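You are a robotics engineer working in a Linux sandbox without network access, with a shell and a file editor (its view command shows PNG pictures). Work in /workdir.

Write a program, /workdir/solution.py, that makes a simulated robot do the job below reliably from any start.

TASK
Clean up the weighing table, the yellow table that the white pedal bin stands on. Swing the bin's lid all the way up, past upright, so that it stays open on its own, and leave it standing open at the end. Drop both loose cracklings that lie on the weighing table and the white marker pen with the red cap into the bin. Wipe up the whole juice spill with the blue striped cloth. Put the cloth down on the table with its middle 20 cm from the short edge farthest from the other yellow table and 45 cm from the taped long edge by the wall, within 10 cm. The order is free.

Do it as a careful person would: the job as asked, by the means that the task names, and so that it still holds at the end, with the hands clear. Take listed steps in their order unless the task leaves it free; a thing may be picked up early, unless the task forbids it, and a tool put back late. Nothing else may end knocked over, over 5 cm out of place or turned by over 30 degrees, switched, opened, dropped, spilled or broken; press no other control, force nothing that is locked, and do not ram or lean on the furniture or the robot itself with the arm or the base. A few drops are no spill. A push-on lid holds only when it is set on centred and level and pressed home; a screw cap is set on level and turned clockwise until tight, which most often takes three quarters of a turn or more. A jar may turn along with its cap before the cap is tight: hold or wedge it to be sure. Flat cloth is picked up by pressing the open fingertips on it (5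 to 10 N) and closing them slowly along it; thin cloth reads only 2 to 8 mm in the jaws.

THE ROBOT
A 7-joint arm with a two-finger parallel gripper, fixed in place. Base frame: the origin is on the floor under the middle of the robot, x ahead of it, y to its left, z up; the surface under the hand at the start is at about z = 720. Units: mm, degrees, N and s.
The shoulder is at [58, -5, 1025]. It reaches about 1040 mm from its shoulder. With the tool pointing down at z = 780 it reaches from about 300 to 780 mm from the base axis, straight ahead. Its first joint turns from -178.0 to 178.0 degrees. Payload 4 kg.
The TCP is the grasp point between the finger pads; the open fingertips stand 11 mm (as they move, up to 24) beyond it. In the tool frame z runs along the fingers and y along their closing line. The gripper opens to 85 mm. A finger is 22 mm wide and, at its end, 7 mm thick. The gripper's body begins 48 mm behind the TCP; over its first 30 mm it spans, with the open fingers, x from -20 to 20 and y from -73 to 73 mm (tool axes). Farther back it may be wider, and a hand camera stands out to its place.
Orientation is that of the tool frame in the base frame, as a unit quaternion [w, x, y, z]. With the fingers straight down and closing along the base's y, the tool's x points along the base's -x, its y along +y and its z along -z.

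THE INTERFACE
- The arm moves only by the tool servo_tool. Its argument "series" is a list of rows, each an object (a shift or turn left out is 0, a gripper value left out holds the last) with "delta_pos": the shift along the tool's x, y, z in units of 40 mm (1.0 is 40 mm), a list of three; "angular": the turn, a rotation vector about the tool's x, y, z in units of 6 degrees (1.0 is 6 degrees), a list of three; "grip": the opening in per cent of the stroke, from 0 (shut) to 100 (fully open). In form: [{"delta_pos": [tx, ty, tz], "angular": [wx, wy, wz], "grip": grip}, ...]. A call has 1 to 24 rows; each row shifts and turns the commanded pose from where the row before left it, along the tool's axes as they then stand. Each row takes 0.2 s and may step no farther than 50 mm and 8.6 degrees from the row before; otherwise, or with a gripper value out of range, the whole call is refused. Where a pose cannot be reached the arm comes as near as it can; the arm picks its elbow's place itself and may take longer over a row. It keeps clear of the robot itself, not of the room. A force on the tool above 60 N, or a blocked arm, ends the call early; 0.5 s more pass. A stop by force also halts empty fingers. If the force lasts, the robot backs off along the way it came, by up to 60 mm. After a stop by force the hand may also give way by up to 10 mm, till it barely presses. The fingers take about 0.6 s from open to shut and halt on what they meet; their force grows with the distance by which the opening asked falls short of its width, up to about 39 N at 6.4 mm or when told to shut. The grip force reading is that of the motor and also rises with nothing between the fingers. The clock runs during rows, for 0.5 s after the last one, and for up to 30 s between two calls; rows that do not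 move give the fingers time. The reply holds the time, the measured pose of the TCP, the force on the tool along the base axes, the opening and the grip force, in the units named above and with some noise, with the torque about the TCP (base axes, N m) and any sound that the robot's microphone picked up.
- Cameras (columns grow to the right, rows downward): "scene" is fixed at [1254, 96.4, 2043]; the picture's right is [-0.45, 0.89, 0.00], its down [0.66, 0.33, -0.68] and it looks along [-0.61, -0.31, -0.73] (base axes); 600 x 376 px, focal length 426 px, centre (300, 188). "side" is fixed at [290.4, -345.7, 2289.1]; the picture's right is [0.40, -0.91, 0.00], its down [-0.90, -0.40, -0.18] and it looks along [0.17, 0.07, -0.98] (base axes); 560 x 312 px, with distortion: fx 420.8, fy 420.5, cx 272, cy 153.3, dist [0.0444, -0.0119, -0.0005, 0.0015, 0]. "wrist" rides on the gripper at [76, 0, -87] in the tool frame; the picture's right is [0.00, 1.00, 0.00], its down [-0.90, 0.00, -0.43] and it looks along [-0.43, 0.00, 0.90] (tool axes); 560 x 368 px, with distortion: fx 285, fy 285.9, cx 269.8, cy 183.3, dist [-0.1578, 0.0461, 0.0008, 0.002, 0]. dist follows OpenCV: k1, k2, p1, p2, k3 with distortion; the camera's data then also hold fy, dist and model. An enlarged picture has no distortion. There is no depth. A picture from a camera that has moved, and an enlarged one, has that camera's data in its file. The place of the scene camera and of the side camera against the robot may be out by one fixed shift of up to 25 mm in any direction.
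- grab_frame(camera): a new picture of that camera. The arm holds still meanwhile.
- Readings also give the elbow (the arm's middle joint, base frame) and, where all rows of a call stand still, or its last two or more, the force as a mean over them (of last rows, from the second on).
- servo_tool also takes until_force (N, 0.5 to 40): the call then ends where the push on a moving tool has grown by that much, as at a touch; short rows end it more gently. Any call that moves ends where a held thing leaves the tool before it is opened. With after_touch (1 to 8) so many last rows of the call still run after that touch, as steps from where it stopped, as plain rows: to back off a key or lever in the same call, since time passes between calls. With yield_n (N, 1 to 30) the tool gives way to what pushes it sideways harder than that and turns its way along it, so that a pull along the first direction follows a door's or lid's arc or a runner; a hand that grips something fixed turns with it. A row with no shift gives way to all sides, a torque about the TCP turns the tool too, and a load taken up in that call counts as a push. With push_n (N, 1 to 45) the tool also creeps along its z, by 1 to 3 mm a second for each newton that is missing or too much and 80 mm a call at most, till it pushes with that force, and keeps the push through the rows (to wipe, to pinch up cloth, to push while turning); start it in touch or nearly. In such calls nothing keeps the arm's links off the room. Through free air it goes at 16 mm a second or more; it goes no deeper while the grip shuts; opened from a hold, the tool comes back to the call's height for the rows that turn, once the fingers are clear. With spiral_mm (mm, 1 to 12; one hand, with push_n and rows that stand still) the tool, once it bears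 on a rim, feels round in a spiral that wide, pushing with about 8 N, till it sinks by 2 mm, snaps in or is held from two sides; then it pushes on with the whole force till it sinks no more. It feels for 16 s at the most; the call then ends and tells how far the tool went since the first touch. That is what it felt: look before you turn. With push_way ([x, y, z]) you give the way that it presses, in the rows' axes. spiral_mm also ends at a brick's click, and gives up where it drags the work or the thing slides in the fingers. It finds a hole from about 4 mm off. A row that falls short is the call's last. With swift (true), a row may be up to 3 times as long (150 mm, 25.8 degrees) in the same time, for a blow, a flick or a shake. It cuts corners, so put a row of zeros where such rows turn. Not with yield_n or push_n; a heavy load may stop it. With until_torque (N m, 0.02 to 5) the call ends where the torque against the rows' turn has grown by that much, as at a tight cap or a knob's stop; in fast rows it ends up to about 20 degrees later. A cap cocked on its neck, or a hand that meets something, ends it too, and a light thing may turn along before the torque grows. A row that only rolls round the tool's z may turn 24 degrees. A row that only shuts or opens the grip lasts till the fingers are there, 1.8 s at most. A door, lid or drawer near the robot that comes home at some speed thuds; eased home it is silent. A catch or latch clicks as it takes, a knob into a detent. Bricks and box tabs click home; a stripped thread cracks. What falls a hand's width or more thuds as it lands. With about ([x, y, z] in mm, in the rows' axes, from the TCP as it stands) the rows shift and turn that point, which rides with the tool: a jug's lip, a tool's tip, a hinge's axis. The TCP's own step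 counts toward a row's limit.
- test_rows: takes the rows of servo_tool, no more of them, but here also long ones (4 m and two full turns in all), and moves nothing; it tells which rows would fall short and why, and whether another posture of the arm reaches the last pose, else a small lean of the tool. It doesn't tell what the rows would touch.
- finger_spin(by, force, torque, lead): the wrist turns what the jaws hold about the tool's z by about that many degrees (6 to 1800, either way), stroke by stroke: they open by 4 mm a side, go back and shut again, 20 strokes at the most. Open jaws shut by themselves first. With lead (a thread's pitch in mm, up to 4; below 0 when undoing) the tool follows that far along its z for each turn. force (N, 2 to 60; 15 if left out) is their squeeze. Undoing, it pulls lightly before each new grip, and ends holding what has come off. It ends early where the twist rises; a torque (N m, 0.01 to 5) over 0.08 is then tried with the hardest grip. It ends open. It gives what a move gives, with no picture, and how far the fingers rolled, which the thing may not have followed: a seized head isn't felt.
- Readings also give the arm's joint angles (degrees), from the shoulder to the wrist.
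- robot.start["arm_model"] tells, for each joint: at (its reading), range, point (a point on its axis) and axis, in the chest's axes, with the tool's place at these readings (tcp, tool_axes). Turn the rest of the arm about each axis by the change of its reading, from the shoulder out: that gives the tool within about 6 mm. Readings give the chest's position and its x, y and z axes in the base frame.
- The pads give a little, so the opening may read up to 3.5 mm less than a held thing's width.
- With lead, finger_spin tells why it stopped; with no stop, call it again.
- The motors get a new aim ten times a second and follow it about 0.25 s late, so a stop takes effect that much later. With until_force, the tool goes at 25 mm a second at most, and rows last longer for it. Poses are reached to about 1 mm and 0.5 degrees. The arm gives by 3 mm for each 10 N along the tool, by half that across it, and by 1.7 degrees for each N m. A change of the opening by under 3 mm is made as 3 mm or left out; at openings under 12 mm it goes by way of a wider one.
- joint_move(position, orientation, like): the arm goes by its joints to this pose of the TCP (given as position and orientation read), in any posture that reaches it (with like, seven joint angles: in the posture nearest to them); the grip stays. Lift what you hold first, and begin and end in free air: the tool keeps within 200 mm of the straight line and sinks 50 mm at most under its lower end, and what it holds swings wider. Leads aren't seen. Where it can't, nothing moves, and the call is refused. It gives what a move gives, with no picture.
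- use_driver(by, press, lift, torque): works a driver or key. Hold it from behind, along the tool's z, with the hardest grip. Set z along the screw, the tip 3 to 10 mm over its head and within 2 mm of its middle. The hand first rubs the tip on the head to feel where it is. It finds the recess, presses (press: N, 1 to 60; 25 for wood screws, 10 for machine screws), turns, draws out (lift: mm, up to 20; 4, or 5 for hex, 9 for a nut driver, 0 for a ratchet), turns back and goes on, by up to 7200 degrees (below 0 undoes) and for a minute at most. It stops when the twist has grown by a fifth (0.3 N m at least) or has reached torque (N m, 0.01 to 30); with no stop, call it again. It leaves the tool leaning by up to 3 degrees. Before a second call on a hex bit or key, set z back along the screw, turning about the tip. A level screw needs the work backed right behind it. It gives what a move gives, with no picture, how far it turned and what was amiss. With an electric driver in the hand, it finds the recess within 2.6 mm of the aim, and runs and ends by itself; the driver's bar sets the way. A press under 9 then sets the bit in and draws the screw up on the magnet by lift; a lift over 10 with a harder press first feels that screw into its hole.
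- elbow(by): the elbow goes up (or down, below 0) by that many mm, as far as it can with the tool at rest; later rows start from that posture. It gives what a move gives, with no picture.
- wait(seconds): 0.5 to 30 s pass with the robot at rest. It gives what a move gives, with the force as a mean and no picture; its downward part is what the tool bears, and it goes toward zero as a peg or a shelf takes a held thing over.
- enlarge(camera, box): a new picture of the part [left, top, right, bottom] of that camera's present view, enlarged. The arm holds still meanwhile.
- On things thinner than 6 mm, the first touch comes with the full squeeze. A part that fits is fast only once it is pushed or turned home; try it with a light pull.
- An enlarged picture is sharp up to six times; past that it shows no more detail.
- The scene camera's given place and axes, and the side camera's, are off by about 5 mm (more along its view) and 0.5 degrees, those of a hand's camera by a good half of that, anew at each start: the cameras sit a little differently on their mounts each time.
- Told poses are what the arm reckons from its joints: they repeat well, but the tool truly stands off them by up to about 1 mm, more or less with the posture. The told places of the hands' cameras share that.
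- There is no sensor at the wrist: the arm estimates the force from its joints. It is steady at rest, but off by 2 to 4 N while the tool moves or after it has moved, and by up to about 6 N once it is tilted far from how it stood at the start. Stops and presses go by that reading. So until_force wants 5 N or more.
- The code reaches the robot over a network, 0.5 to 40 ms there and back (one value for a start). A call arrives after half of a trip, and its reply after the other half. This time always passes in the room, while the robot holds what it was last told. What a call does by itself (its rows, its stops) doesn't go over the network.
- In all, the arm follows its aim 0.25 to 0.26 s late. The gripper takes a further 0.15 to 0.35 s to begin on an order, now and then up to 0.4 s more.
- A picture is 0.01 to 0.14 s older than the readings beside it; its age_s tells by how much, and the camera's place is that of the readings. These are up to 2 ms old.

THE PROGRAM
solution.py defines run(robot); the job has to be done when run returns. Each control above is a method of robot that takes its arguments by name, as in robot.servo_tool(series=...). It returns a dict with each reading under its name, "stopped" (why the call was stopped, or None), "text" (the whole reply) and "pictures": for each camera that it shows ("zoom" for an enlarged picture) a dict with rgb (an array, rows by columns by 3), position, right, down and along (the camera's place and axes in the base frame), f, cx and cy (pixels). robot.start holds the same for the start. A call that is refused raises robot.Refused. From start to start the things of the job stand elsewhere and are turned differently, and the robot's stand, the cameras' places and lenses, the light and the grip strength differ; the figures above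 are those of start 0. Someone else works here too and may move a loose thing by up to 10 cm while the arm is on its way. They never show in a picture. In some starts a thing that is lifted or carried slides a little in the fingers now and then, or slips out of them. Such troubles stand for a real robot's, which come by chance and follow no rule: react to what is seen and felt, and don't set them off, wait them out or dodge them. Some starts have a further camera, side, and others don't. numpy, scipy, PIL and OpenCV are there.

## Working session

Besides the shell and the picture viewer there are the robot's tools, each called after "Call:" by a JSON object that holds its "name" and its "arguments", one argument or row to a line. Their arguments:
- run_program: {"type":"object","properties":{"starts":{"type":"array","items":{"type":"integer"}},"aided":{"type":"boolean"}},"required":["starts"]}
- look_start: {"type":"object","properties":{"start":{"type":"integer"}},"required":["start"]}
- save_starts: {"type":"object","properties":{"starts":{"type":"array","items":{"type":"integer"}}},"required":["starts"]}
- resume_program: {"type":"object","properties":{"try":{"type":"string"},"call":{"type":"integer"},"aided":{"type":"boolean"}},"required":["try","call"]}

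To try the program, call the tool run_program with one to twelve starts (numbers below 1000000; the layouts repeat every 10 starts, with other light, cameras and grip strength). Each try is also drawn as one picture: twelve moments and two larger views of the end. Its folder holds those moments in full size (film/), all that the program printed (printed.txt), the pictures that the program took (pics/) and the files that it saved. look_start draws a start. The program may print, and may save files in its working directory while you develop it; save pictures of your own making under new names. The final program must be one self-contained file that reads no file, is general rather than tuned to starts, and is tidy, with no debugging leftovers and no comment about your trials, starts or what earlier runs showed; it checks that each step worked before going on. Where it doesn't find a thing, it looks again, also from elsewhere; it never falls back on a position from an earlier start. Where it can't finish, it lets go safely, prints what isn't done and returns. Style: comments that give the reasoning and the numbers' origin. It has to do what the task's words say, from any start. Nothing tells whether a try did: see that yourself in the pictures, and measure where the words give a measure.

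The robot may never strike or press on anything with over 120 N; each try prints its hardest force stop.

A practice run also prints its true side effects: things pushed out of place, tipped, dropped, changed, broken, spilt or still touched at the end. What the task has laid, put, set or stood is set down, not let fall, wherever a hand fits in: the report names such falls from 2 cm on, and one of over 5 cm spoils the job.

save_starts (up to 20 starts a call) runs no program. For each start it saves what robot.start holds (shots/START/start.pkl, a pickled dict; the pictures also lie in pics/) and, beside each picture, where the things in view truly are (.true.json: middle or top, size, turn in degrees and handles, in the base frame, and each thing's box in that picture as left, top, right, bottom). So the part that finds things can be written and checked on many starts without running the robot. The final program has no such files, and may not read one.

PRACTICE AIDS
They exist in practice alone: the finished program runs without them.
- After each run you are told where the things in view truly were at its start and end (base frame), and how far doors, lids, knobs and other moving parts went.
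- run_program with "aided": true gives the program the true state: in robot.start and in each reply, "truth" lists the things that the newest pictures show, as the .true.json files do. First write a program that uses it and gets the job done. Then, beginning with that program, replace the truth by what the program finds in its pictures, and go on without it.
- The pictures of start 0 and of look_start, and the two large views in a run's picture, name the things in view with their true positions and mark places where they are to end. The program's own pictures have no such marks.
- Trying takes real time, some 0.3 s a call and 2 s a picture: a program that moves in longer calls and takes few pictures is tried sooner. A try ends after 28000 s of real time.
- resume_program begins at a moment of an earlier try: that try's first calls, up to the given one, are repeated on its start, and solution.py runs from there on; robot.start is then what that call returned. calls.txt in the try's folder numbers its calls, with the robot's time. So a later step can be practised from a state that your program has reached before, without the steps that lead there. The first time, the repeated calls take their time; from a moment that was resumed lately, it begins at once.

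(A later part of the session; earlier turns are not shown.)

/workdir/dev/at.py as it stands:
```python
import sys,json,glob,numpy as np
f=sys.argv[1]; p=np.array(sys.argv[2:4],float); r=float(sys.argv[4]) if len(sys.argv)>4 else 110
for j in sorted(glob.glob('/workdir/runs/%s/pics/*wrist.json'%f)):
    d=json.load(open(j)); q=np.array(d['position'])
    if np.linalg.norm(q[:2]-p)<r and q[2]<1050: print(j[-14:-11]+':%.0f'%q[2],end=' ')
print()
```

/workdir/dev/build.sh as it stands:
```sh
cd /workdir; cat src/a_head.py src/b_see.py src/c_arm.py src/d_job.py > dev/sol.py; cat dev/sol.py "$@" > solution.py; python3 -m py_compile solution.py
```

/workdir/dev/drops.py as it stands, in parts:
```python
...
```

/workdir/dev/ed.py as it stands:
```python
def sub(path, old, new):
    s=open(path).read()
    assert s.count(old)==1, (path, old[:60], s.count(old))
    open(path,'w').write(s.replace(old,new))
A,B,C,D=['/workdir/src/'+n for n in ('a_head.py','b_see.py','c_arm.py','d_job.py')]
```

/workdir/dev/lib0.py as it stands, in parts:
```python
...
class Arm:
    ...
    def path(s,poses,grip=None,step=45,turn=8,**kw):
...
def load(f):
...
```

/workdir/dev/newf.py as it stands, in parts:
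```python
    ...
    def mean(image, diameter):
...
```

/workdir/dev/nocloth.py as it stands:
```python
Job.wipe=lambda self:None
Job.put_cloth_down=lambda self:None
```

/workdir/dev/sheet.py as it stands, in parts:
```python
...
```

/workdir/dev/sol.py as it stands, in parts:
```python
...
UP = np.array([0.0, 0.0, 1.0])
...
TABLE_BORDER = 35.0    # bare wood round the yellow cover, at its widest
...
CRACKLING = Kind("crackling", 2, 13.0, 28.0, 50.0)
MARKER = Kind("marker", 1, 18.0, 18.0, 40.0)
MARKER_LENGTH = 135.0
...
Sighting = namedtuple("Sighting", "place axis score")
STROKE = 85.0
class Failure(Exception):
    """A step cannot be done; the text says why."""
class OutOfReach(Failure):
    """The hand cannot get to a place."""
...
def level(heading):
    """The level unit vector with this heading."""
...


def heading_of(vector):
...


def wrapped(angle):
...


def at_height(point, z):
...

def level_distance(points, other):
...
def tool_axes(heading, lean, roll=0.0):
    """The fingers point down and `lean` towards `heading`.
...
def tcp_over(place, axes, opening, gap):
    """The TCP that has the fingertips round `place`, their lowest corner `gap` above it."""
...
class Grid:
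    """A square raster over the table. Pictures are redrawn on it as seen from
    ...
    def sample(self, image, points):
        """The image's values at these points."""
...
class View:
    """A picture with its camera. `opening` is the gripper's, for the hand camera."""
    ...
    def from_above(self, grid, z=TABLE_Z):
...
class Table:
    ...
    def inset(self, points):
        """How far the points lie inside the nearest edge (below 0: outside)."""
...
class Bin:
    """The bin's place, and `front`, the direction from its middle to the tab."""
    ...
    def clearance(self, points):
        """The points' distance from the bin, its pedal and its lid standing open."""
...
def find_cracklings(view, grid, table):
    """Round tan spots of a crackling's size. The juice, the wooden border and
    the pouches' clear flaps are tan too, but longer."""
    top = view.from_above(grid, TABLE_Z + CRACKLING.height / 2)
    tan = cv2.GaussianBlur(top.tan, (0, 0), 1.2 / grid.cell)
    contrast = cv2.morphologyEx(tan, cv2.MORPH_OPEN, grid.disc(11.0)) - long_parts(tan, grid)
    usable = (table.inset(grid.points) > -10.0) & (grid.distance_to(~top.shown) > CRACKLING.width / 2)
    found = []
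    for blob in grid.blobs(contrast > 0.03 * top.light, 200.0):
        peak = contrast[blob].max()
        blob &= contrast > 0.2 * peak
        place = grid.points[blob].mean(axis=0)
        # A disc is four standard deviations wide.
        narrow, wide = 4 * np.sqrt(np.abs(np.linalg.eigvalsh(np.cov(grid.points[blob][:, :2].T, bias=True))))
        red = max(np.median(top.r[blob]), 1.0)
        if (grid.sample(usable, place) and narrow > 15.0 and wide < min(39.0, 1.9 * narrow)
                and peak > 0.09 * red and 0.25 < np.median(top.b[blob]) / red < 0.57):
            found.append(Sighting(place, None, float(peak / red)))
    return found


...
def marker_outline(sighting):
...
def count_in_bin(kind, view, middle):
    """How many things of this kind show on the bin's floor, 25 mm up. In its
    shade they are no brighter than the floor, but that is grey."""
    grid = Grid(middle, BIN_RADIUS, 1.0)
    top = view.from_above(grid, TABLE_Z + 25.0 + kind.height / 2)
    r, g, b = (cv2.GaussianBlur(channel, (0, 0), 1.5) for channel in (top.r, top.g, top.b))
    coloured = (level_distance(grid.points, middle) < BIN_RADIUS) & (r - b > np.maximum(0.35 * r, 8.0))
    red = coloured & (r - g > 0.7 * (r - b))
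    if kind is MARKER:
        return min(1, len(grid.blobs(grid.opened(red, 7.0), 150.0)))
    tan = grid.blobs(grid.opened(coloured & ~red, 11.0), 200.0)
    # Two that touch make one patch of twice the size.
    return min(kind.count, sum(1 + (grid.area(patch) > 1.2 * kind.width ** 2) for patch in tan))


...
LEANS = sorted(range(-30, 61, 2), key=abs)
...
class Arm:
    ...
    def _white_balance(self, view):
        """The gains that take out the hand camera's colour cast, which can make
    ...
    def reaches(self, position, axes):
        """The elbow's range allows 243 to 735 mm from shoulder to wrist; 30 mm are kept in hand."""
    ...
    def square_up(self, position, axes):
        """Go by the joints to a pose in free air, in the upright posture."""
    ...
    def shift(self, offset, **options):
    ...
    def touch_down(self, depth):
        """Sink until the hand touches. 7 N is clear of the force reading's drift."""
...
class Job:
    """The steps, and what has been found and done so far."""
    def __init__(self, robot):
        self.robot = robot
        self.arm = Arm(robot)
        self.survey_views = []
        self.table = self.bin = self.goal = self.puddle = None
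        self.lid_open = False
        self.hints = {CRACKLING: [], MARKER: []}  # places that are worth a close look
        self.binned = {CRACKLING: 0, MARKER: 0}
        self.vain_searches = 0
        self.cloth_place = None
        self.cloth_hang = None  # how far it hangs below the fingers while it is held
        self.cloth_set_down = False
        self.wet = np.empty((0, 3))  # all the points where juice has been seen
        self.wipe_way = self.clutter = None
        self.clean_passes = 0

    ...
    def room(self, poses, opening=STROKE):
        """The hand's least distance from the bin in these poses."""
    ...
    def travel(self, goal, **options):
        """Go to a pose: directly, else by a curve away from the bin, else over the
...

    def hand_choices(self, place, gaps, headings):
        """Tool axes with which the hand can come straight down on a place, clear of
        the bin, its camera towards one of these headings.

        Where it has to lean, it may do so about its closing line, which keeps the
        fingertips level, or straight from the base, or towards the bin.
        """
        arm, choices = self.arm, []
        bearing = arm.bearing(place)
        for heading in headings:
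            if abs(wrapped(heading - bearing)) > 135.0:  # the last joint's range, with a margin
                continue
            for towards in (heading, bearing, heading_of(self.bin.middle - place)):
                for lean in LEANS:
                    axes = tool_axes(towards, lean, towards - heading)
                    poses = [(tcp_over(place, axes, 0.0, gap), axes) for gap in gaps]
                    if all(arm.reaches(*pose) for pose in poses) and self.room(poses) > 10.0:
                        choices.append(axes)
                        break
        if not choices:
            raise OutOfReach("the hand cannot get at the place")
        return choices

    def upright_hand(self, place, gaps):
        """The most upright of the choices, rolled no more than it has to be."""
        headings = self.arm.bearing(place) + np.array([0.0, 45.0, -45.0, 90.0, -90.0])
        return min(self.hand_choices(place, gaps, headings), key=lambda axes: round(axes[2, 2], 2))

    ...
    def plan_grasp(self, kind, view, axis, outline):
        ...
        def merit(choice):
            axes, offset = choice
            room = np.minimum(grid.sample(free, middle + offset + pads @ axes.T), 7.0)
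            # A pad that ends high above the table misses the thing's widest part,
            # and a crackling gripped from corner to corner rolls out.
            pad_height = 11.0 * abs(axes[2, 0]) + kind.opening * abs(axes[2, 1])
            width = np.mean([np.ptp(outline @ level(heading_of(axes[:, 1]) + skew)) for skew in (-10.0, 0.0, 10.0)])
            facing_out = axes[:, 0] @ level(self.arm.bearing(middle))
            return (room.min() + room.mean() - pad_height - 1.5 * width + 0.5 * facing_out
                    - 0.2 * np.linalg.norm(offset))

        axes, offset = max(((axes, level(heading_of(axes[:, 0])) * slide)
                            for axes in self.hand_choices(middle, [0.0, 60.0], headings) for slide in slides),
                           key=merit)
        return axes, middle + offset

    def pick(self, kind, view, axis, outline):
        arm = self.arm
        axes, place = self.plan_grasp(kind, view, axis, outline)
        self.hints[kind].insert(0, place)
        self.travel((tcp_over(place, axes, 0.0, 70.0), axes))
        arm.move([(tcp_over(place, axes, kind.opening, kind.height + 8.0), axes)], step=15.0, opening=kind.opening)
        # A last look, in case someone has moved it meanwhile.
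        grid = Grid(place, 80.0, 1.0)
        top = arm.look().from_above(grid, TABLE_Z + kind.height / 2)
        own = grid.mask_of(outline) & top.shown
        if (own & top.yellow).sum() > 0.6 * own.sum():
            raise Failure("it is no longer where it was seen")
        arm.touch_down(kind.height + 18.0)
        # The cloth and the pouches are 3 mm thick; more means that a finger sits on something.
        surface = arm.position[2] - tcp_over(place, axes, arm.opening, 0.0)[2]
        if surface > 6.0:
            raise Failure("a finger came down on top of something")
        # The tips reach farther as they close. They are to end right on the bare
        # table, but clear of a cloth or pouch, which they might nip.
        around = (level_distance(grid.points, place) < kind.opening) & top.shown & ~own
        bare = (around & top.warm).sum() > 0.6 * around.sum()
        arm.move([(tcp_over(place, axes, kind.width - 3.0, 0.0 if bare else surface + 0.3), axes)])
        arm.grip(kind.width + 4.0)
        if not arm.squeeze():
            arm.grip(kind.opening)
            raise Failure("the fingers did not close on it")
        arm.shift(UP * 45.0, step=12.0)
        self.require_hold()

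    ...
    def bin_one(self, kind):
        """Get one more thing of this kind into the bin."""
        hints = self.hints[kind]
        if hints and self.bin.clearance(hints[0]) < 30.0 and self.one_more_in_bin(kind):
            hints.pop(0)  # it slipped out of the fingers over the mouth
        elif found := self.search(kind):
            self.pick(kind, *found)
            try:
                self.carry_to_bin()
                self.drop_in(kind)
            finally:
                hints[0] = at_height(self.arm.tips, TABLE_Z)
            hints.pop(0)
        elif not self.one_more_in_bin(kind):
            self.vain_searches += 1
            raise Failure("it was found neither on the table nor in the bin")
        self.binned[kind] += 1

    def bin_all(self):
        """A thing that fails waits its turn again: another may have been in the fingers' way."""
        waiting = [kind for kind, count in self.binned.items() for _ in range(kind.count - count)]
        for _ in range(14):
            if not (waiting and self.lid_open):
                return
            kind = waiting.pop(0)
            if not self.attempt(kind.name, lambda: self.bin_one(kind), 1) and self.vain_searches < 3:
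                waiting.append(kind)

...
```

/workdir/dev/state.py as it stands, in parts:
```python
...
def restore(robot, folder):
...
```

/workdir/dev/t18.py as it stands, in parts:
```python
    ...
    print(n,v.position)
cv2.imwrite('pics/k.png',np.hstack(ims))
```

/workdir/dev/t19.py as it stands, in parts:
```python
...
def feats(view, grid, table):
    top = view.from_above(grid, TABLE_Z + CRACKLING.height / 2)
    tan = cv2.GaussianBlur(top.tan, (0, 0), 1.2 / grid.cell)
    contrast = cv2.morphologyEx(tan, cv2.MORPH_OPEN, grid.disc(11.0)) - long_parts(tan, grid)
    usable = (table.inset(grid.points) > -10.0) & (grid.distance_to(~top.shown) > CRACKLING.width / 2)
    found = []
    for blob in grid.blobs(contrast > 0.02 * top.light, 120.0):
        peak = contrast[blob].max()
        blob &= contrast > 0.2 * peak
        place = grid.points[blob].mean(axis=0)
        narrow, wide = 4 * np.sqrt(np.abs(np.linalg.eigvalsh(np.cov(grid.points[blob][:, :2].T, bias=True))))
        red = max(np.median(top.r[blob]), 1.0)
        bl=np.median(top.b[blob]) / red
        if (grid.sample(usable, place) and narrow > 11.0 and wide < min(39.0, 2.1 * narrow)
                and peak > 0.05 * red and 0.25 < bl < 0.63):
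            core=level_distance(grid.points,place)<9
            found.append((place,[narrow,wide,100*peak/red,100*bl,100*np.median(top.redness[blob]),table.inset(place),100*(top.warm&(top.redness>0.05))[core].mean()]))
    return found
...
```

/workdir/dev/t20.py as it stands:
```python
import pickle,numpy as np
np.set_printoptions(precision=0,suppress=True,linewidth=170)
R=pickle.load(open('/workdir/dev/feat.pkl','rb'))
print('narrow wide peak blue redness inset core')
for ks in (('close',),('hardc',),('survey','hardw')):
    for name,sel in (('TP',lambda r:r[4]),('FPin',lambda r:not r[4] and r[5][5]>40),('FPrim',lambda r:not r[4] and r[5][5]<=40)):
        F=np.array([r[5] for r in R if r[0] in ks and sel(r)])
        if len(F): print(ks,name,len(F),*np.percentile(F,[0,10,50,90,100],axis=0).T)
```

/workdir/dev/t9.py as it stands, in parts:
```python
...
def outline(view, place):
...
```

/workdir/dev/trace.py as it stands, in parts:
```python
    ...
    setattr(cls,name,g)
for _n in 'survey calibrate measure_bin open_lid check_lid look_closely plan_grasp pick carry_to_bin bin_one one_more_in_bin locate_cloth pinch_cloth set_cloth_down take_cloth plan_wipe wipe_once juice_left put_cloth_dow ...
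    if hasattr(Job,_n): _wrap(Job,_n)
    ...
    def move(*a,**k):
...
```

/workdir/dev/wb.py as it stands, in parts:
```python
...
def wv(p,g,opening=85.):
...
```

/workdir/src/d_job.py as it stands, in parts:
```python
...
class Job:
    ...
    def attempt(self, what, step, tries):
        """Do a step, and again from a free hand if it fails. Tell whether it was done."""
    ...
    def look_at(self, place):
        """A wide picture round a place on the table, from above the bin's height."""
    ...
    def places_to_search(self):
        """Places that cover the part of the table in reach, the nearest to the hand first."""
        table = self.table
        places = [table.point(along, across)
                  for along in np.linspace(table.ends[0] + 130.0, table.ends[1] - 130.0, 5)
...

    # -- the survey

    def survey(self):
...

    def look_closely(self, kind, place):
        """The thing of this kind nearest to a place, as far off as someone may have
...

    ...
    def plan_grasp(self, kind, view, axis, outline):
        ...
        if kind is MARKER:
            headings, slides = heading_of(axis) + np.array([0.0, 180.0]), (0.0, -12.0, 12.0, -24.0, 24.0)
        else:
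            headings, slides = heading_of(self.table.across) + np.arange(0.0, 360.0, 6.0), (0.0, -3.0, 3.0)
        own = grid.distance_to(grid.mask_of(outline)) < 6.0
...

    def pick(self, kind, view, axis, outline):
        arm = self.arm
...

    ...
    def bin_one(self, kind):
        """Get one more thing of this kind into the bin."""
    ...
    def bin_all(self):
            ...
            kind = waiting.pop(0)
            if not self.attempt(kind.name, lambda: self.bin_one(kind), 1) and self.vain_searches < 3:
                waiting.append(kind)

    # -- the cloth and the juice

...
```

```bash
cd /workdir && cat >> dev/t20.py <<'E'
import sys; sys.path.insert(0,'/workdir/dev')
from wb import *
def old(f): return f[0]>15 and f[1]<1.9*f[0] and f[2]>9 and f[3]<57
def new(f): return (f[0]>16 and f[2]>10 and f[3]<61 or f[3]<46) and f[4]>9 and f[1]<1.9*f[0]
for ks in (('close',),('hardc',),('survey',),('hardw',)):
    print(ks,[(sum(fn(r[5]) for r in R if r[0] in ks and r[4]),sum(fn(r[5]) for r in R if r[0] in ks and not r[4])) for fn in (old,new,lambda f:1)])
def tile(p,g,pl,txt):
    t=wv(p,g).from_above(Grid(pl,50,1.),726); im=np.dstack([t.b,t.g,t.r]).astype(np.uint8)[::-1].copy(); cv2.putText(im,txt,(1,9),0,0.33,(0,0,255)); return im
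T=[tile(r[1],r[2],r[3],'%s%s %.0f %.0f %.0f'%('FM'[int(r[4])],r[0][0],r[5][0],r[5][2],r[5][3])) for r in sorted(R,key=lambda r:(-int(r[4]),r[0])) if new(r[5])!=r[4]][:45]
T+=[np.zeros_like(T[0])]*(-len(T)%15); cv2.imwrite('pics/k.png',np.vstack([np.hstack(T[i:i+15]) for i in range(0,len(T),15)]))
E
python3 dev/t20.py | tail -4
```

```text
('close',) [(np.int64(80), np.int64(1)), (np.int64(80), np.int64(2)), (80, 41)]
('hardc',) [(np.int64(18), np.int64(0)), (np.int64(38), np.int64(0)), (38, 1)]
('survey',) [(np.int64(153), np.int64(6)), (np.int64(153), np.int64(33)), (153, 212)]
('hardw',) [(np.int64(21), np.int64(1)), (np.int64(25), np.int64(0)), (25, 7)]
```

View /workdir/pics/k.png

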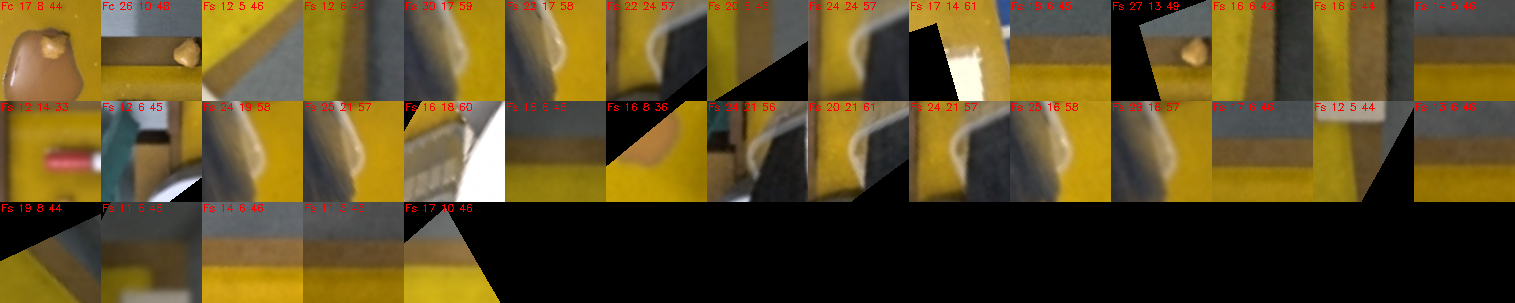

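```bash
cd /workdir && python3 - <<'E'
import pickle,numpy as np
R=pickle.load(open('/workdir/dev/feat.pkl','rb'))
edges=[0,1,1.5,2,3,4,5,6,8,10,20]
for a,b in zip(edges,edges[1:]):
    S=[r for r in R if a<=r[5][0]*r[5][2]/100<b and r[5][4]>9 and r[5][1]<1.9*r[5][0]]
    tp=np.sort([r[5][3] for r in S if r[4]]); fp=np.sort([r[5][3] for r in S if not r[4]]); fc=np.sort([r[5][3] for r in S if not r[4] and r[0] in('close','hardc')])
    print(a,b,'TP',len(tp),np.rint(tp[-4:]),'FP',len(fp),np.rint(fp[:8]),'closeFP',np.rint(fc[:5]))
E
```

```text
0 1 TP 13 [40. 41. 44. 46.] FP 94 [42. 44. 44. 45. 45. 46. 46. 46.] closeFP [47. 49. 49. 54.]
1 1.5 TP 10 [44. 44. 46. 46.] FP 61 [36. 44. 45. 45. 46. 46. 47. 47.] closeFP [44. 48. 48. 48. 48.]
1.5 2 TP 0 [] FP 25 [33. 44. 46. 47. 47. 47. 48. 48.] closeFP [47. 47. 47. 48. 48.]
2 3 TP 8 [42. 42. 44. 44.] FP 28 [48. 48. 52. 53. 53. 55. 55. 55.] closeFP [48. 48. 52. 53. 53.]
3 4 TP 14 [42. 42. 45. 46.] FP 9 [49. 54. 54. 54. 58. 59. 60. 60.] closeFP [54. 54. 54. 59.]
4 5 TP 29 [42. 43. 43. 43.] FP 5 [57. 57. 58. 58. 61.] closeFP []
5 6 TP 37 [43. 44. 45. 45.] FP 5 [56. 57. 57. 57. 59.] closeFP []
6 8 TP 75 [48. 48. 49. 51.] FP 0 [] closeFP []
8 10 TP 47 [43. 44. 44. 46.] FP 0 [] closeFP []
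10 20 TP 63 [56. 56. 57. 57.] FP 0 [] closeFP []
```

```bash
cd /workdir && python3 - <<'E'
exec(open('dev/ed.py').read())
sub(B,'''    the pouches' clear flaps are tan too, but longer."""''','''    the pouches' clear flaps are tan too, but longer.

    A crackling in the juice or at the edge of a shadow stands out only faintly.
    So do knots in the border and corners of clear film, but they are bluer: the
    bluer a spot is, the more clearly it has to stand out.
    """''')
sub(B,'''contrast > 0.03 * top.light, 200.0''','''contrast > 0.02 * top.light, 120.0''')
sub(B,'''        if (grid.sample(usable, place) and narrow > 15.0 and wide < min(39.0, 1.9 * narrow)
                and peak > 0.09 * red and 0.25 < np.median(top.b[blob]) / red < 0.57):
            found.append(Sighting(place, None, float(peak / red)))
''','''        clarity = float(peak / red * narrow / CRACKLING.width)  # 0.1 to 0.4 for one that lies in the open
        if (grid.sample(usable, place) and wide < min(39.0, 1.9 * narrow) and np.median(top.redness[blob]) > 0.07
                and clarity > (0.02 if table.inset(place) > TABLE_BORDER else 0.06)
                and 0.25 < np.median(top.b[blob]) / red < 0.44 + 0.6 * clarity):
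            found.append(Sighting(place, None, clarity))
''')
sub(D,'''        self.vain_searches = 0
''','''        self.misses = []  # the place and the closing line of each grasp that failed
        self.vain_searches = 0
''')
sub(D,'''    def hand_choices(self, place, gaps, headings):''','''    def hand_choices(self, place, gaps, headings, opening):''')
sub(D,'''                    poses = [(tcp_over(place, axes, 0.0, gap), axes) for gap in gaps]
                    if all(arm.reaches(*pose) for pose in poses) and self.room(poses) > 10.0:''','''                    poses = [(tcp_over(place, axes, 0.0, gap), axes) for gap in gaps]
                    if all(arm.reaches(*pose) for pose in poses) and self.room(poses, opening) > 8.0:''')
sub(D,'''    def upright_hand(self, place, gaps):''','''    def upright_hand(self, place, gaps, opening=STROKE):''')
sub(D,'''self.hand_choices(place, gaps, headings), key''','''self.hand_choices(place, gaps, headings, opening), key''')
sub(D,'''            if kind is MARKER:
                return view, sighting.axis, marker_outline(sighting)
''','''            if sum(level_distance(missed, sighting.place) < 30.0 for missed, _ in self.misses) >= 3:
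                continue  # probably not the thing; it must not use up all the tries
            if kind is MARKER:
                return view, sighting.axis, marker_outline(sighting)
''')
sub(D,'''            return (room.min() + room.mean() - pad_height - 1.5 * width + 0.5 * facing_out
                    - 0.2 * np.linalg.norm(offset))

        axes, offset = max(((axes, level(heading_of(axes[:, 0])) * slide)
                            for axes in self.hand_choices(middle, [0.0, 60.0], headings) for slide in slides),
                           key=merit)
        return axes, middle + offset
''','''            failed_before = sum((closing @ axes[:, 1]) ** 4 for missed, closing in self.misses
                                if level_distance(missed, middle + offset) < 10.0)
            return (room.min() + room.mean() - pad_height - 1.5 * width + 0.5 * facing_out
                    - 0.2 * np.linalg.norm(offset) - 8.0 * failed_before)

        choices = self.hand_choices(middle, [0.0, 60.0], headings, kind.opening)
        axes, offset = max(((axes, level(heading_of(axes[:, 0])) * slide) for axes in choices for slide in slides),
                           key=merit)
        return axes, middle + offset

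    def draw_out(self, kind, axis, middle):
        """Slide a thing that lies too close to the bin for a grasp into the open,
        under the shut fingertips. The pen goes lengthwise, or it would roll."""
        arm = self.arm
        ways = [level(heading) for heading in range(0, 360, 10)] if axis is None else [axis, -axis]
        way = max(ways, key=lambda way: self.bin.clearance(middle + np.outer([10.0, 40.0, 80.0], way)).sum())
        self.hints[kind].insert(0, middle + way * 60.0)
        self.misses.append((middle, np.zeros(3)))  # it counts only if the thing stays there
        spot = middle + way * (4.0 if axis is None else MARKER_LENGTH / 4)
        axes = self.upright_hand(spot, [kind.height, 70.0], 0.0)
        self.travel((tcp_over(spot, axes, 0.0, 70.0), axes), opening=0.0)
        arm.move([(tcp_over(spot, axes, 0.0, kind.height + 12.0), axes)], step=15.0)
        arm.touch_down(22.0)
        arm.shift(way * 80.0, step=6.0, push_n=5.0)
        arm.shift(UP * 70.0, step=15.0)
''')
sub(D,'''        arm.touch_down(kind.height + 18.0)
''','''        self.misses.append((place, axes[:, 1]))
        arm.touch_down(kind.height + 18.0)
''')
sub(D,'''            raise Failure("the fingers did not close on it")
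''','''            raise Failure("the fingers did not close on it")
        self.misses.pop()
''')
sub(D,'''            self.pick(kind, *found)
            try:''','''            view, axis, outline = found
            if self.bin.clearance(outline.mean(axis=0)) < 45.0:
                self.draw_out(kind, axis, outline.mean(axis=0))
                raise Failure("it lay too close to the bin to be grasped")
            self.pick(kind, view, axis, outline)
            try:''')
sub(D,'''        for _ in range(14):
            if not (waiting''','''        self.misses.clear()
        for _ in range(16):
            if not (waiting''')
E
sed -i 's/plan_grasp pick /plan_grasp draw_out pick /' dev/trace.py
cat > dev/e9.py <<'E'
def run(robot):
    folder,hint,kind=FOLDER
    job=restore(robot,folder)
    import sys; sys.path.insert(0,'/workdir/dev')
    d=_json.load(open('/workdir/runs/%s/pics/000_wrist.json'%folder)); d['rgb']=np.array(_Image.open('/workdir/runs/%s/pics/000_wrist.png'%folder).convert('RGB')); v=View(d)
    CAMAX=np.array([[0,1,0],[-0.9,0,-0.43],[-0.43,0,0.9]]); CAMAX/=np.linalg.norm(CAMAX,axis=1)[:,None]
    a=object.__new__(Arm); a.axes=v.axes.T@CAMAX; a.position=v.position-a.axes@[76,0,-87]
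    job.arm.colour_gains=a._white_balance(v)
    job.binned=kind; job.hints[CRACKLING]=[at_height(h,720) for h in hint]
    job.bin_all(); print(job.binned.values())
FOLDER=('023_start1001',[(500,-370),(410,-85)],{CRACKLING:0,MARKER:1})
E
sh dev/build.sh dev/trace.py dev/state.py dev/e9.py
```

```text
(no output)
```

Call:
{"name": "resume_program", "arguments": {
  "try": "023_start1001",
  "call": 142
}}

```text
start 1001: the program ran to its end; ended at 445 s after 140 calls; force stops 0; side effects: dish cloth was laid on the spill, not wiped over it; picture: runs/024_start1001/film.png
truly, at the start (base frame, mm): pedal bin lid middle [549.0, -519.0, 1083.0], turned to -0.0 degrees (shut 0.0, open 94.0); pork crackling middle [335.0, 42.0, 727.0], turned 73.0 degrees; pedal bin middle [550.0, -520.0, 892.0], turned -135.0 degrees; pork crackling middle [335.0, -190.0, 726.0], turned -45.0 degrees; marker pen middle [390.0, 120.0, 729.0], turned -180.0 degrees; dish cloth middle [649.0, -99.0, 721.0], its own corners [[825.0, -235.0, 721.0], [785.0, 66.0, 721.0], [483.0, 31.0, 721.0], [523.0, -269.0, 721.0]], 100% lying open; weighing table top [680.0, -350.0, 720.0], turned 90.0 degrees
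truly, at the end (base frame, mm): pedal bin lid middle [655.0, -625.0, 1194.0], turned to 94.0 degrees (shut 0.0, open 94.0); pork crackling middle [650.0, -544.0, 751.0], turned -67.0 degrees; pedal bin middle [550.0, -520.0, 892.0], turned -135.0 degrees; pork crackling middle [504.0, -390.0, 725.0], turned 174.0 degrees; marker pen middle [556.0, -523.0, 753.0], turned 133.0 degrees; dish cloth middle [649.0, -100.0, 721.0], its own corners [[823.0, -237.0, 721.0], [785.0, 64.0, 721.0], [483.0, 30.0, 721.0], [524.0, -270.0, 721.0]], 100% lying open; weighing table top [680.0, -350.0, 720.0], turned 90.0 degrees; pouch bundle middle [429.0, -725.0, 820.0], turned 115.0 degrees; pouch bundle middle [417.0, -731.0, 820.0], turned 115.0 degrees; pedal middle [444.0, -414.0, 759.0], turned to -0.0 degrees (shut 0.0, open 6.0); pouch bundle middle [404.0, -737.0, 820.0], turned 115.0 degrees; pouch bundle middle [392.0, -743.0, 820.0], turned 115.0 degrees
truly, parts that move: pedal bin lid turns from 0 (shut) to 94 (open) degrees: -0 at the start, -0 to 94 on the way, 94 at the end; pedal turns from 0 (shut) to 6 (open) degrees: -0 at the start, -0 to 6.5 on the way, -0 at the end
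crackling: the table was not felt where it should be
crackling: the table was not felt where it should be
crackling: the table was not felt where it should be
crackling: it was found neither on the table nor in the bin
crackling: it was found neither on the table nor in the bin
crackling: it was found neither on the table nor in the bin
dict_values([1, 1])
```

```bash
cd /workdir && head -16 runs/024_start1001/trace.txt | cut -c1-220; python3 dev/at.py 024_start1001 505 -380 120; P=runs/024_start1001/pics; python3 dev/sheet.py 3 450 $(for n in $(python3 dev/at.py 024_start1001 505 -380 120 | tr ' ' '\n' | cut -d: -f1 | head -3); do echo $P/${n}_wrist.png; done)
```

```text
 232.7 one_more_in_bin(crackling) -> False | tips [ 547.5 -515.4 1168.7] w 85.3 q [-47  38   0  34   0  79   1] F 0
 236.9 look_closely(crackling,[ 500. -370.  720.]) -> (View,None,pts2170[ 504.  -377.4  720. ]) | tips [ 497.2 -363.4  887.3] w 85.3 q [-26  31   2 106  48  27 -52] F 0
 242.1 touch_down(22.0) -> EXC the table was not felt where it should be | tips [ 505.5 -373.9  729.6] w 0.0 q [-10  52  27 108  61   3 -77] F 26
 242.1 draw_out(crackling,None,[ 504.  -377.4  720. ]) -> EXC the table was not felt where it should be | tips [ 505.5 -373.9  729.6] w 0.0 q [-10  52  27 108  61   3 -77] F 26
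 242.1 bin_one(crackling) -> EXC the table was not felt where it should be | tips [ 505.5 -373.9  729.6] w 0.0 q [-10  52  27 108  61   3 -77] F 26
 243.8 let_go() -> None | tips [ 505.3 -373.9  830. ] w 0.0 q [-24  37   6 106  54  23 -60] F 27
 245.9 look_closely(crackling,[ 524.5 -321.1  720. ]) -> None | tips [ 525.  -319.9  884.9] w 85.3 q [-55  47 -43  76  36  68  19] F 0
 247.8 elbow [-55  47 -43  76  36  68  19] -> [-39  41 -12  77  12  61  35] z 1314 -> 1344 moved 0.8 None
 249.9 look_closely(crackling,[410. -85. 720.]) -> (View,None,pts1718[414.4 -88.8 720. ]) | tips [410.3 -84.5 883.9] w 85.3 q [-20  19  -9 116   4  46  -5] F 0
 249.9 plan_grasp(crackling,View,None,pts1718[414.4 -88.8 720. ]) -> (h-36,[416.8 -90.5 720. ]) | tips [410.3 -84.5 883.9] w 85.3 q [-20  19  -9 116   4  46  -5] F 0
 255.0 touch_down(31.0) -> None | tips [415.6 -90.3 721.1] w 50.4 q [-15  40  -1 122   2  19 -23] F 0
 263.3 squeeze() -> True | tips [417.8 -90.5 720.9] w 23.7 q [-15  39  -1 122   2  19 -23] F 20
 264.6 squeeze() -> True | tips [417.1 -90.3 764.8] w 23.7 q [-15  33  -1 121   1  26 -23] F 20
 264.6 pick(crackling,View,None,pts1718[414.4 -88.8 720. ]) -> None | tips [417.1 -90.3 764.8] w 23.7 q [-15  33  -1 121   1  26 -23] F 20
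 266.9 squeeze() -> True | tips [ 551.3 -256.2  769.5] w 23.7 q [-30  48  -4  82   4  50  -3] F 19
 271.1 squeeze() -> True | tips [ 552.  -254.  1151.5] w 23.7 q [-28  34  -2  35   2 107  -1] F 19
176:1004 211:1011 222:1009 236:1010 242:1010 246:1010 265:1012 270:1010 280:1009 295:1010 300:1010 312:1010 
```

View /workdir/pics/s.png

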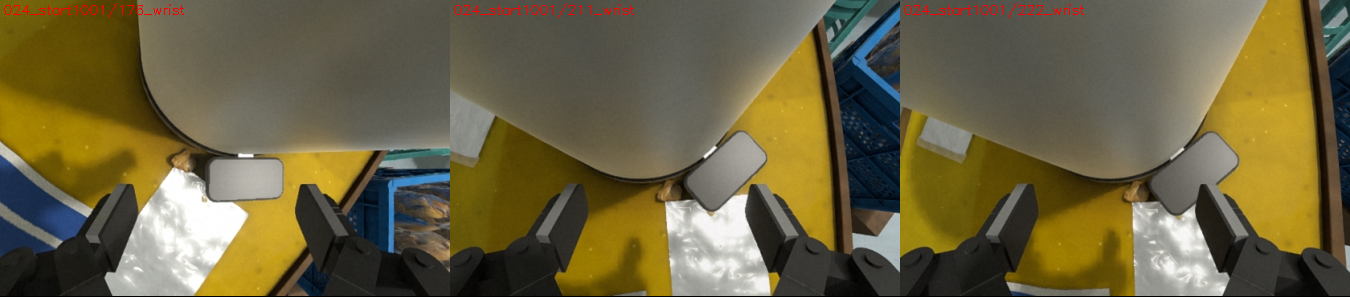

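```bash
cd /workdir && python3 - <<'E'
exec(open('dev/ed.py').read())
s=open(D).read()
a=s.index('    def draw_out('); b=s.index('    def pick(')
s=s[:a]+s[b:]
a=s.index('    def hand_choices('); b=s.index('    def look_closely(')
s=s[:a]+'''    def hand_choices(self, place, gaps, heading, opening=STROKE):
        """Tool axes with which the hand can come straight down on a place, clear of
        the bin, its camera towards the heading.

        Where it has to lean, it may do so about its closing line, which keeps the
        fingertips level, or straight from the base, or towards the bin.
        """
        bearing = self.arm.bearing(place)
        if abs(wrapped(heading - bearing)) > 135.0:  # the last joint's range, with a margin
            return
        for towards in (heading, bearing, heading_of(self.bin.middle - place)):
            for lean in LEANS:
                axes = tool_axes(towards, lean, towards - heading)
                poses = [(tcp_over(place, axes, 0.0, gap), axes) for gap in gaps]
                if all(self.arm.reaches(*pose) for pose in poses) and self.room(poses, opening) > 10.0:
                    yield axes
                    break

    def upright_hand(self, place, gaps):
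        """The most upright of the choices, rolled no more than it has to be."""
        choices = [axes for roll in (0.0, 45.0, -45.0, 90.0, -90.0)
                   for axes in self.hand_choices(place, gaps, self.arm.bearing(place) + roll)]
        if not choices:
            raise OutOfReach("the hand cannot get at the place")
        return min(choices, key=lambda axes: round(axes[2, 2], 2))

'''+s[b:]
open(D,'w').write(s)
sub(D,'''            view, axis, outline = found
            if self.bin.clearance(outline.mean(axis=0)) < 45.0:
                self.draw_out(kind, axis, outline.mean(axis=0))
                raise Failure("it lay too close to the bin to be grasped")
            self.pick(kind, view, axis, outline)
''','''            self.pick(kind, *found)
''')
sub(D,'''        choices = self.hand_choices(middle, [0.0, 60.0], headings, kind.opening)
        axes, offset = max(((axes, level(heading_of(axes[:, 0])) * slide) for axes in choices for slide in slides),
                           key=merit)
''','''        choices = [(axes, offset) for heading in headings for offset in np.outer(slides, level(heading))
                   for axes in self.hand_choices(middle + offset, [0.0, 60.0], heading, kind.opening)]
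        if not choices:
            self.misses.append((middle, np.zeros(3)))
            raise OutOfReach("the hand cannot get at it")
        axes, offset = max(choices, key=merit)
''')
sub(D,'''(0.0, -12.0, 12.0, -24.0, 24.0)''','''np.arange(-48.0, 49.0, 12.0)''')
sub(D,'''(0.0, -3.0, 3.0)''','''np.arange(-6.0, 7.0, 3.0)''')
sub(D,'''                    - 0.2 * np.linalg.norm(offset) - 8.0 * failed_before)''','''                    - 40.0 * (np.linalg.norm(offset) / slides.max()) ** 4 - 0.1 * np.linalg.norm(offset)
                    - 8.0 * failed_before)''')
sub(D,'''            if not self.attempt(kind.name, lambda: self.bin_one(kind), 1) and self.vain_searches < 3:
                waiting.append(kind)
''','''            if not self.attempt(kind.name, lambda: self.bin_one(kind), 1) and self.vain_searches < 3:
                waiting.append(kind)
            self.attempt("posture", self.unwind, 1)
''')
sub(D,'''    # -- the survey
''','''    def unwind(self):
        """Leaning far out can turn the wrist over, which leaves its joints little
        range. Turning it back swings the hand, so that is done far from the bin."""
        if abs(self.arm.reply["joint angles"][4]) > 110.0:
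            self.look_at(max(self.places_to_search(), key=self.bin.clearance))
            self.arm.square_up(self.arm.position, self.arm.axes)

    # -- the survey
''')
E
sed -n '/def plan_grasp/,/def pick/p' src/d_job.py
```

```text
    def plan_grasp(self, kind, view, axis, outline):
        """The tool axes and the place for the fingers that leave them the most room
        from the table's rim and from other things, and give the surest hold."""
        middle = outline.mean(axis=0)
        grid = Grid(middle, 90.0, 1.0)
        top = view.from_above(grid)
        if kind is MARKER:
            headings, slides = heading_of(axis) + np.array([0.0, 180.0]), np.arange(-48.0, 49.0, 12.0)
        else:
            headings, slides = heading_of(self.table.across) + np.arange(0.0, 360.0, 6.0), np.arange(-6.0, 7.0, 3.0)
        own = grid.distance_to(grid.mask_of(outline)) < 6.0
        # The wooden border is flat and harmless, but on the robot's side it has a raised rim.
        flat_border = ((self.table.inset(grid.points) < TABLE_BORDER) & ~top.red & (top.r < 0.8 * top.light)
                       & (grid.points @ self.table.across > self.table.sides[0] + TABLE_BORDER))
        taken = grid.opened(top.shown & ~top.yellow & ~own & ~flat_border, 5.0)
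        free = grid.distance_to(taken) - 2.0 * np.minimum(grid.distance_to(~taken), 8.0)
        pads = np.array([[x, side * (kind.opening / 2 + y), 0.0]
                         for x in (-11.0, 0.0, 11.0) for y in (-2.0, 8.0) for side in (-1, 1)])

        def merit(choice):
            axes, offset = choice
            room = np.minimum(grid.sample(free, middle + offset + pads @ axes.T), 7.0)
            # A pad that ends high above the table misses the thing's widest part,
            # and a crackling gripped from corner to corner rolls out.
            pad_height = 11.0 * abs(axes[2, 0]) + kind.opening * abs(axes[2, 1])
            width = np.mean([np.ptp(outline @ level(heading_of(axes[:, 1]) + skew)) for skew in (-10.0, 0.0, 10.0)])
            facing_out = axes[:, 0] @ level(self.arm.bearing(middle))
            failed_before = sum((closing @ axes[:, 1]) ** 4 for missed, closing in self.misses
                                if level_distance(missed, middle + offset) < 10.0)
            return (room.min() + room.mean() - pad_height - 1.5 * width + 0.5 * facing_out
                    - 40.0 * (np.linalg.norm(offset) / slides.max()) ** 4 - 0.1 * np.linalg.norm(offset)
                    - 8.0 * failed_before)

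        choices = [(axes, offset) for heading in headings for offset in np.outer(slides, level(heading))
                   for axes in self.hand_choices(middle + offset, [0.0, 60.0], heading, kind.opening)]
        if not choices:
            self.misses.append((middle, np.zeros(3)))
            raise OutOfReach("the hand cannot get at it")
        axes, offset = max(choices, key=merit)
        return axes, middle + offset

    def pick(self, kind, view, axis, outline):
```

```bash
cd /workdir && python3 - <<'E'
exec(open('dev/ed.py').read())
sub(D,'''            return (room.min() + room.mean() - pad_height - 1.5 * width + 0.5 * facing_out
                    - 40.0 * (np.linalg.norm(offset) / slides.max()) ** 4 - 0.1 * np.linalg.norm(offset)
                    - 8.0 * failed_before)
''','''            # A grip far from the thing's middle is a last resort.
            off_middle = 0.2 * np.linalg.norm(offset) + 3.0 * max(np.linalg.norm(offset) - slides.max() / 2, 0.0)
            return (room.min() + room.mean() - pad_height - 1.5 * width + 0.5 * facing_out
                    - 8.0 * failed_before - off_middle)
''')
E
sh dev/build.sh; cat > dev/t21.py <<'E'
from wb import *
import pickle,time,types
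d=pickle.load(open('shots/1001/start.pkl','rb'))
job=Job(types.SimpleNamespace(start=d)); job.bin=b=Bin(np.array([550,-520,720.]),level(135))
for r in (139,145,152,160,175,190,205):
    row=''
    for a in range(30,241,6):
        m=b.middle+level(a)*r; best=99
        for h in range(0,360,12):
            for s in (0,-3,3,-6,6):
                c=[11*abs(x[2,0])+50*abs(x[2,1]) for x in job.hand_choices(m+level(h)*s,[0,60.],h,50.)]
                best=min([best]+c)
                if c: break
            if best<5: break
        row+='%3s'%('x' if best==99 else '%.0f'%best)
    print(r,row,flush=True)
t=time.time(); [list(job.hand_choices(np.array([400,0,720.]),[0,60.],h,50.)) for h in range(0,360,6) for s in range(5)]; print(time.time()-t)
t=time.time(); [list(job.hand_choices(np.array([505,-385,720.]),[0,60.],h,50.)) for h in range(0,360,6) for s in range(5)]; print(time.time()-t)
E
timeout 570 python3 dev/t21.py
```

```text
139   x  x  x  x  4  5  9  5  9  5  9  9  x  x  x  x  x  x  x  x  x  x  x  x  9  5  9  5  9  5  4  x  x  x  x  x
145   x  x  x  9  3  4  4  4  4  4  4  4  8  x  x  x  x  x  x  x  x  x  x  9  4  4  4  4  4  4  4  9 10  x  x  x
152   x  x  7  4  4  3  4  4  4  4  4  4  4 40  x  x  x  x  x  x  x  x  9  4  3  3  4  4  4  4  4  4  4  7  x  x
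160   9  5  4  3  3  3  3  4  4  4  4  4  4  5  x  x  x  x  x  x  x  x  9  4  3  3  3  3  4  4  4  4  4  5  9  9
175   6  5  3  4  2  2  3  3  3  4  5  4  5  4  5  x  x  x  x  x  x  2  5  1  2  5  2  5  3  5  3  4  5  4  5  6
190   5  4  4  2  1  4  1  2  3  4  5  4  5  4  5  6  8  7  7  8  6  4  4  4  4  4  4  4  4  4  4  4  4  4  5  5
205   4  4  4  4  1  2  3  1  2  4  2  4  3  4  5  5  3  4  4  3  3  3  3  3  3  3  3  3  3  3  3  3  3  3  4  5
0.0804755687713623
3.337285280227661
```

```bash
cd /workdir && sh dev/build.sh dev/trace.py dev/nocloth.py dev/drops.py
```

```text
(no output)
```

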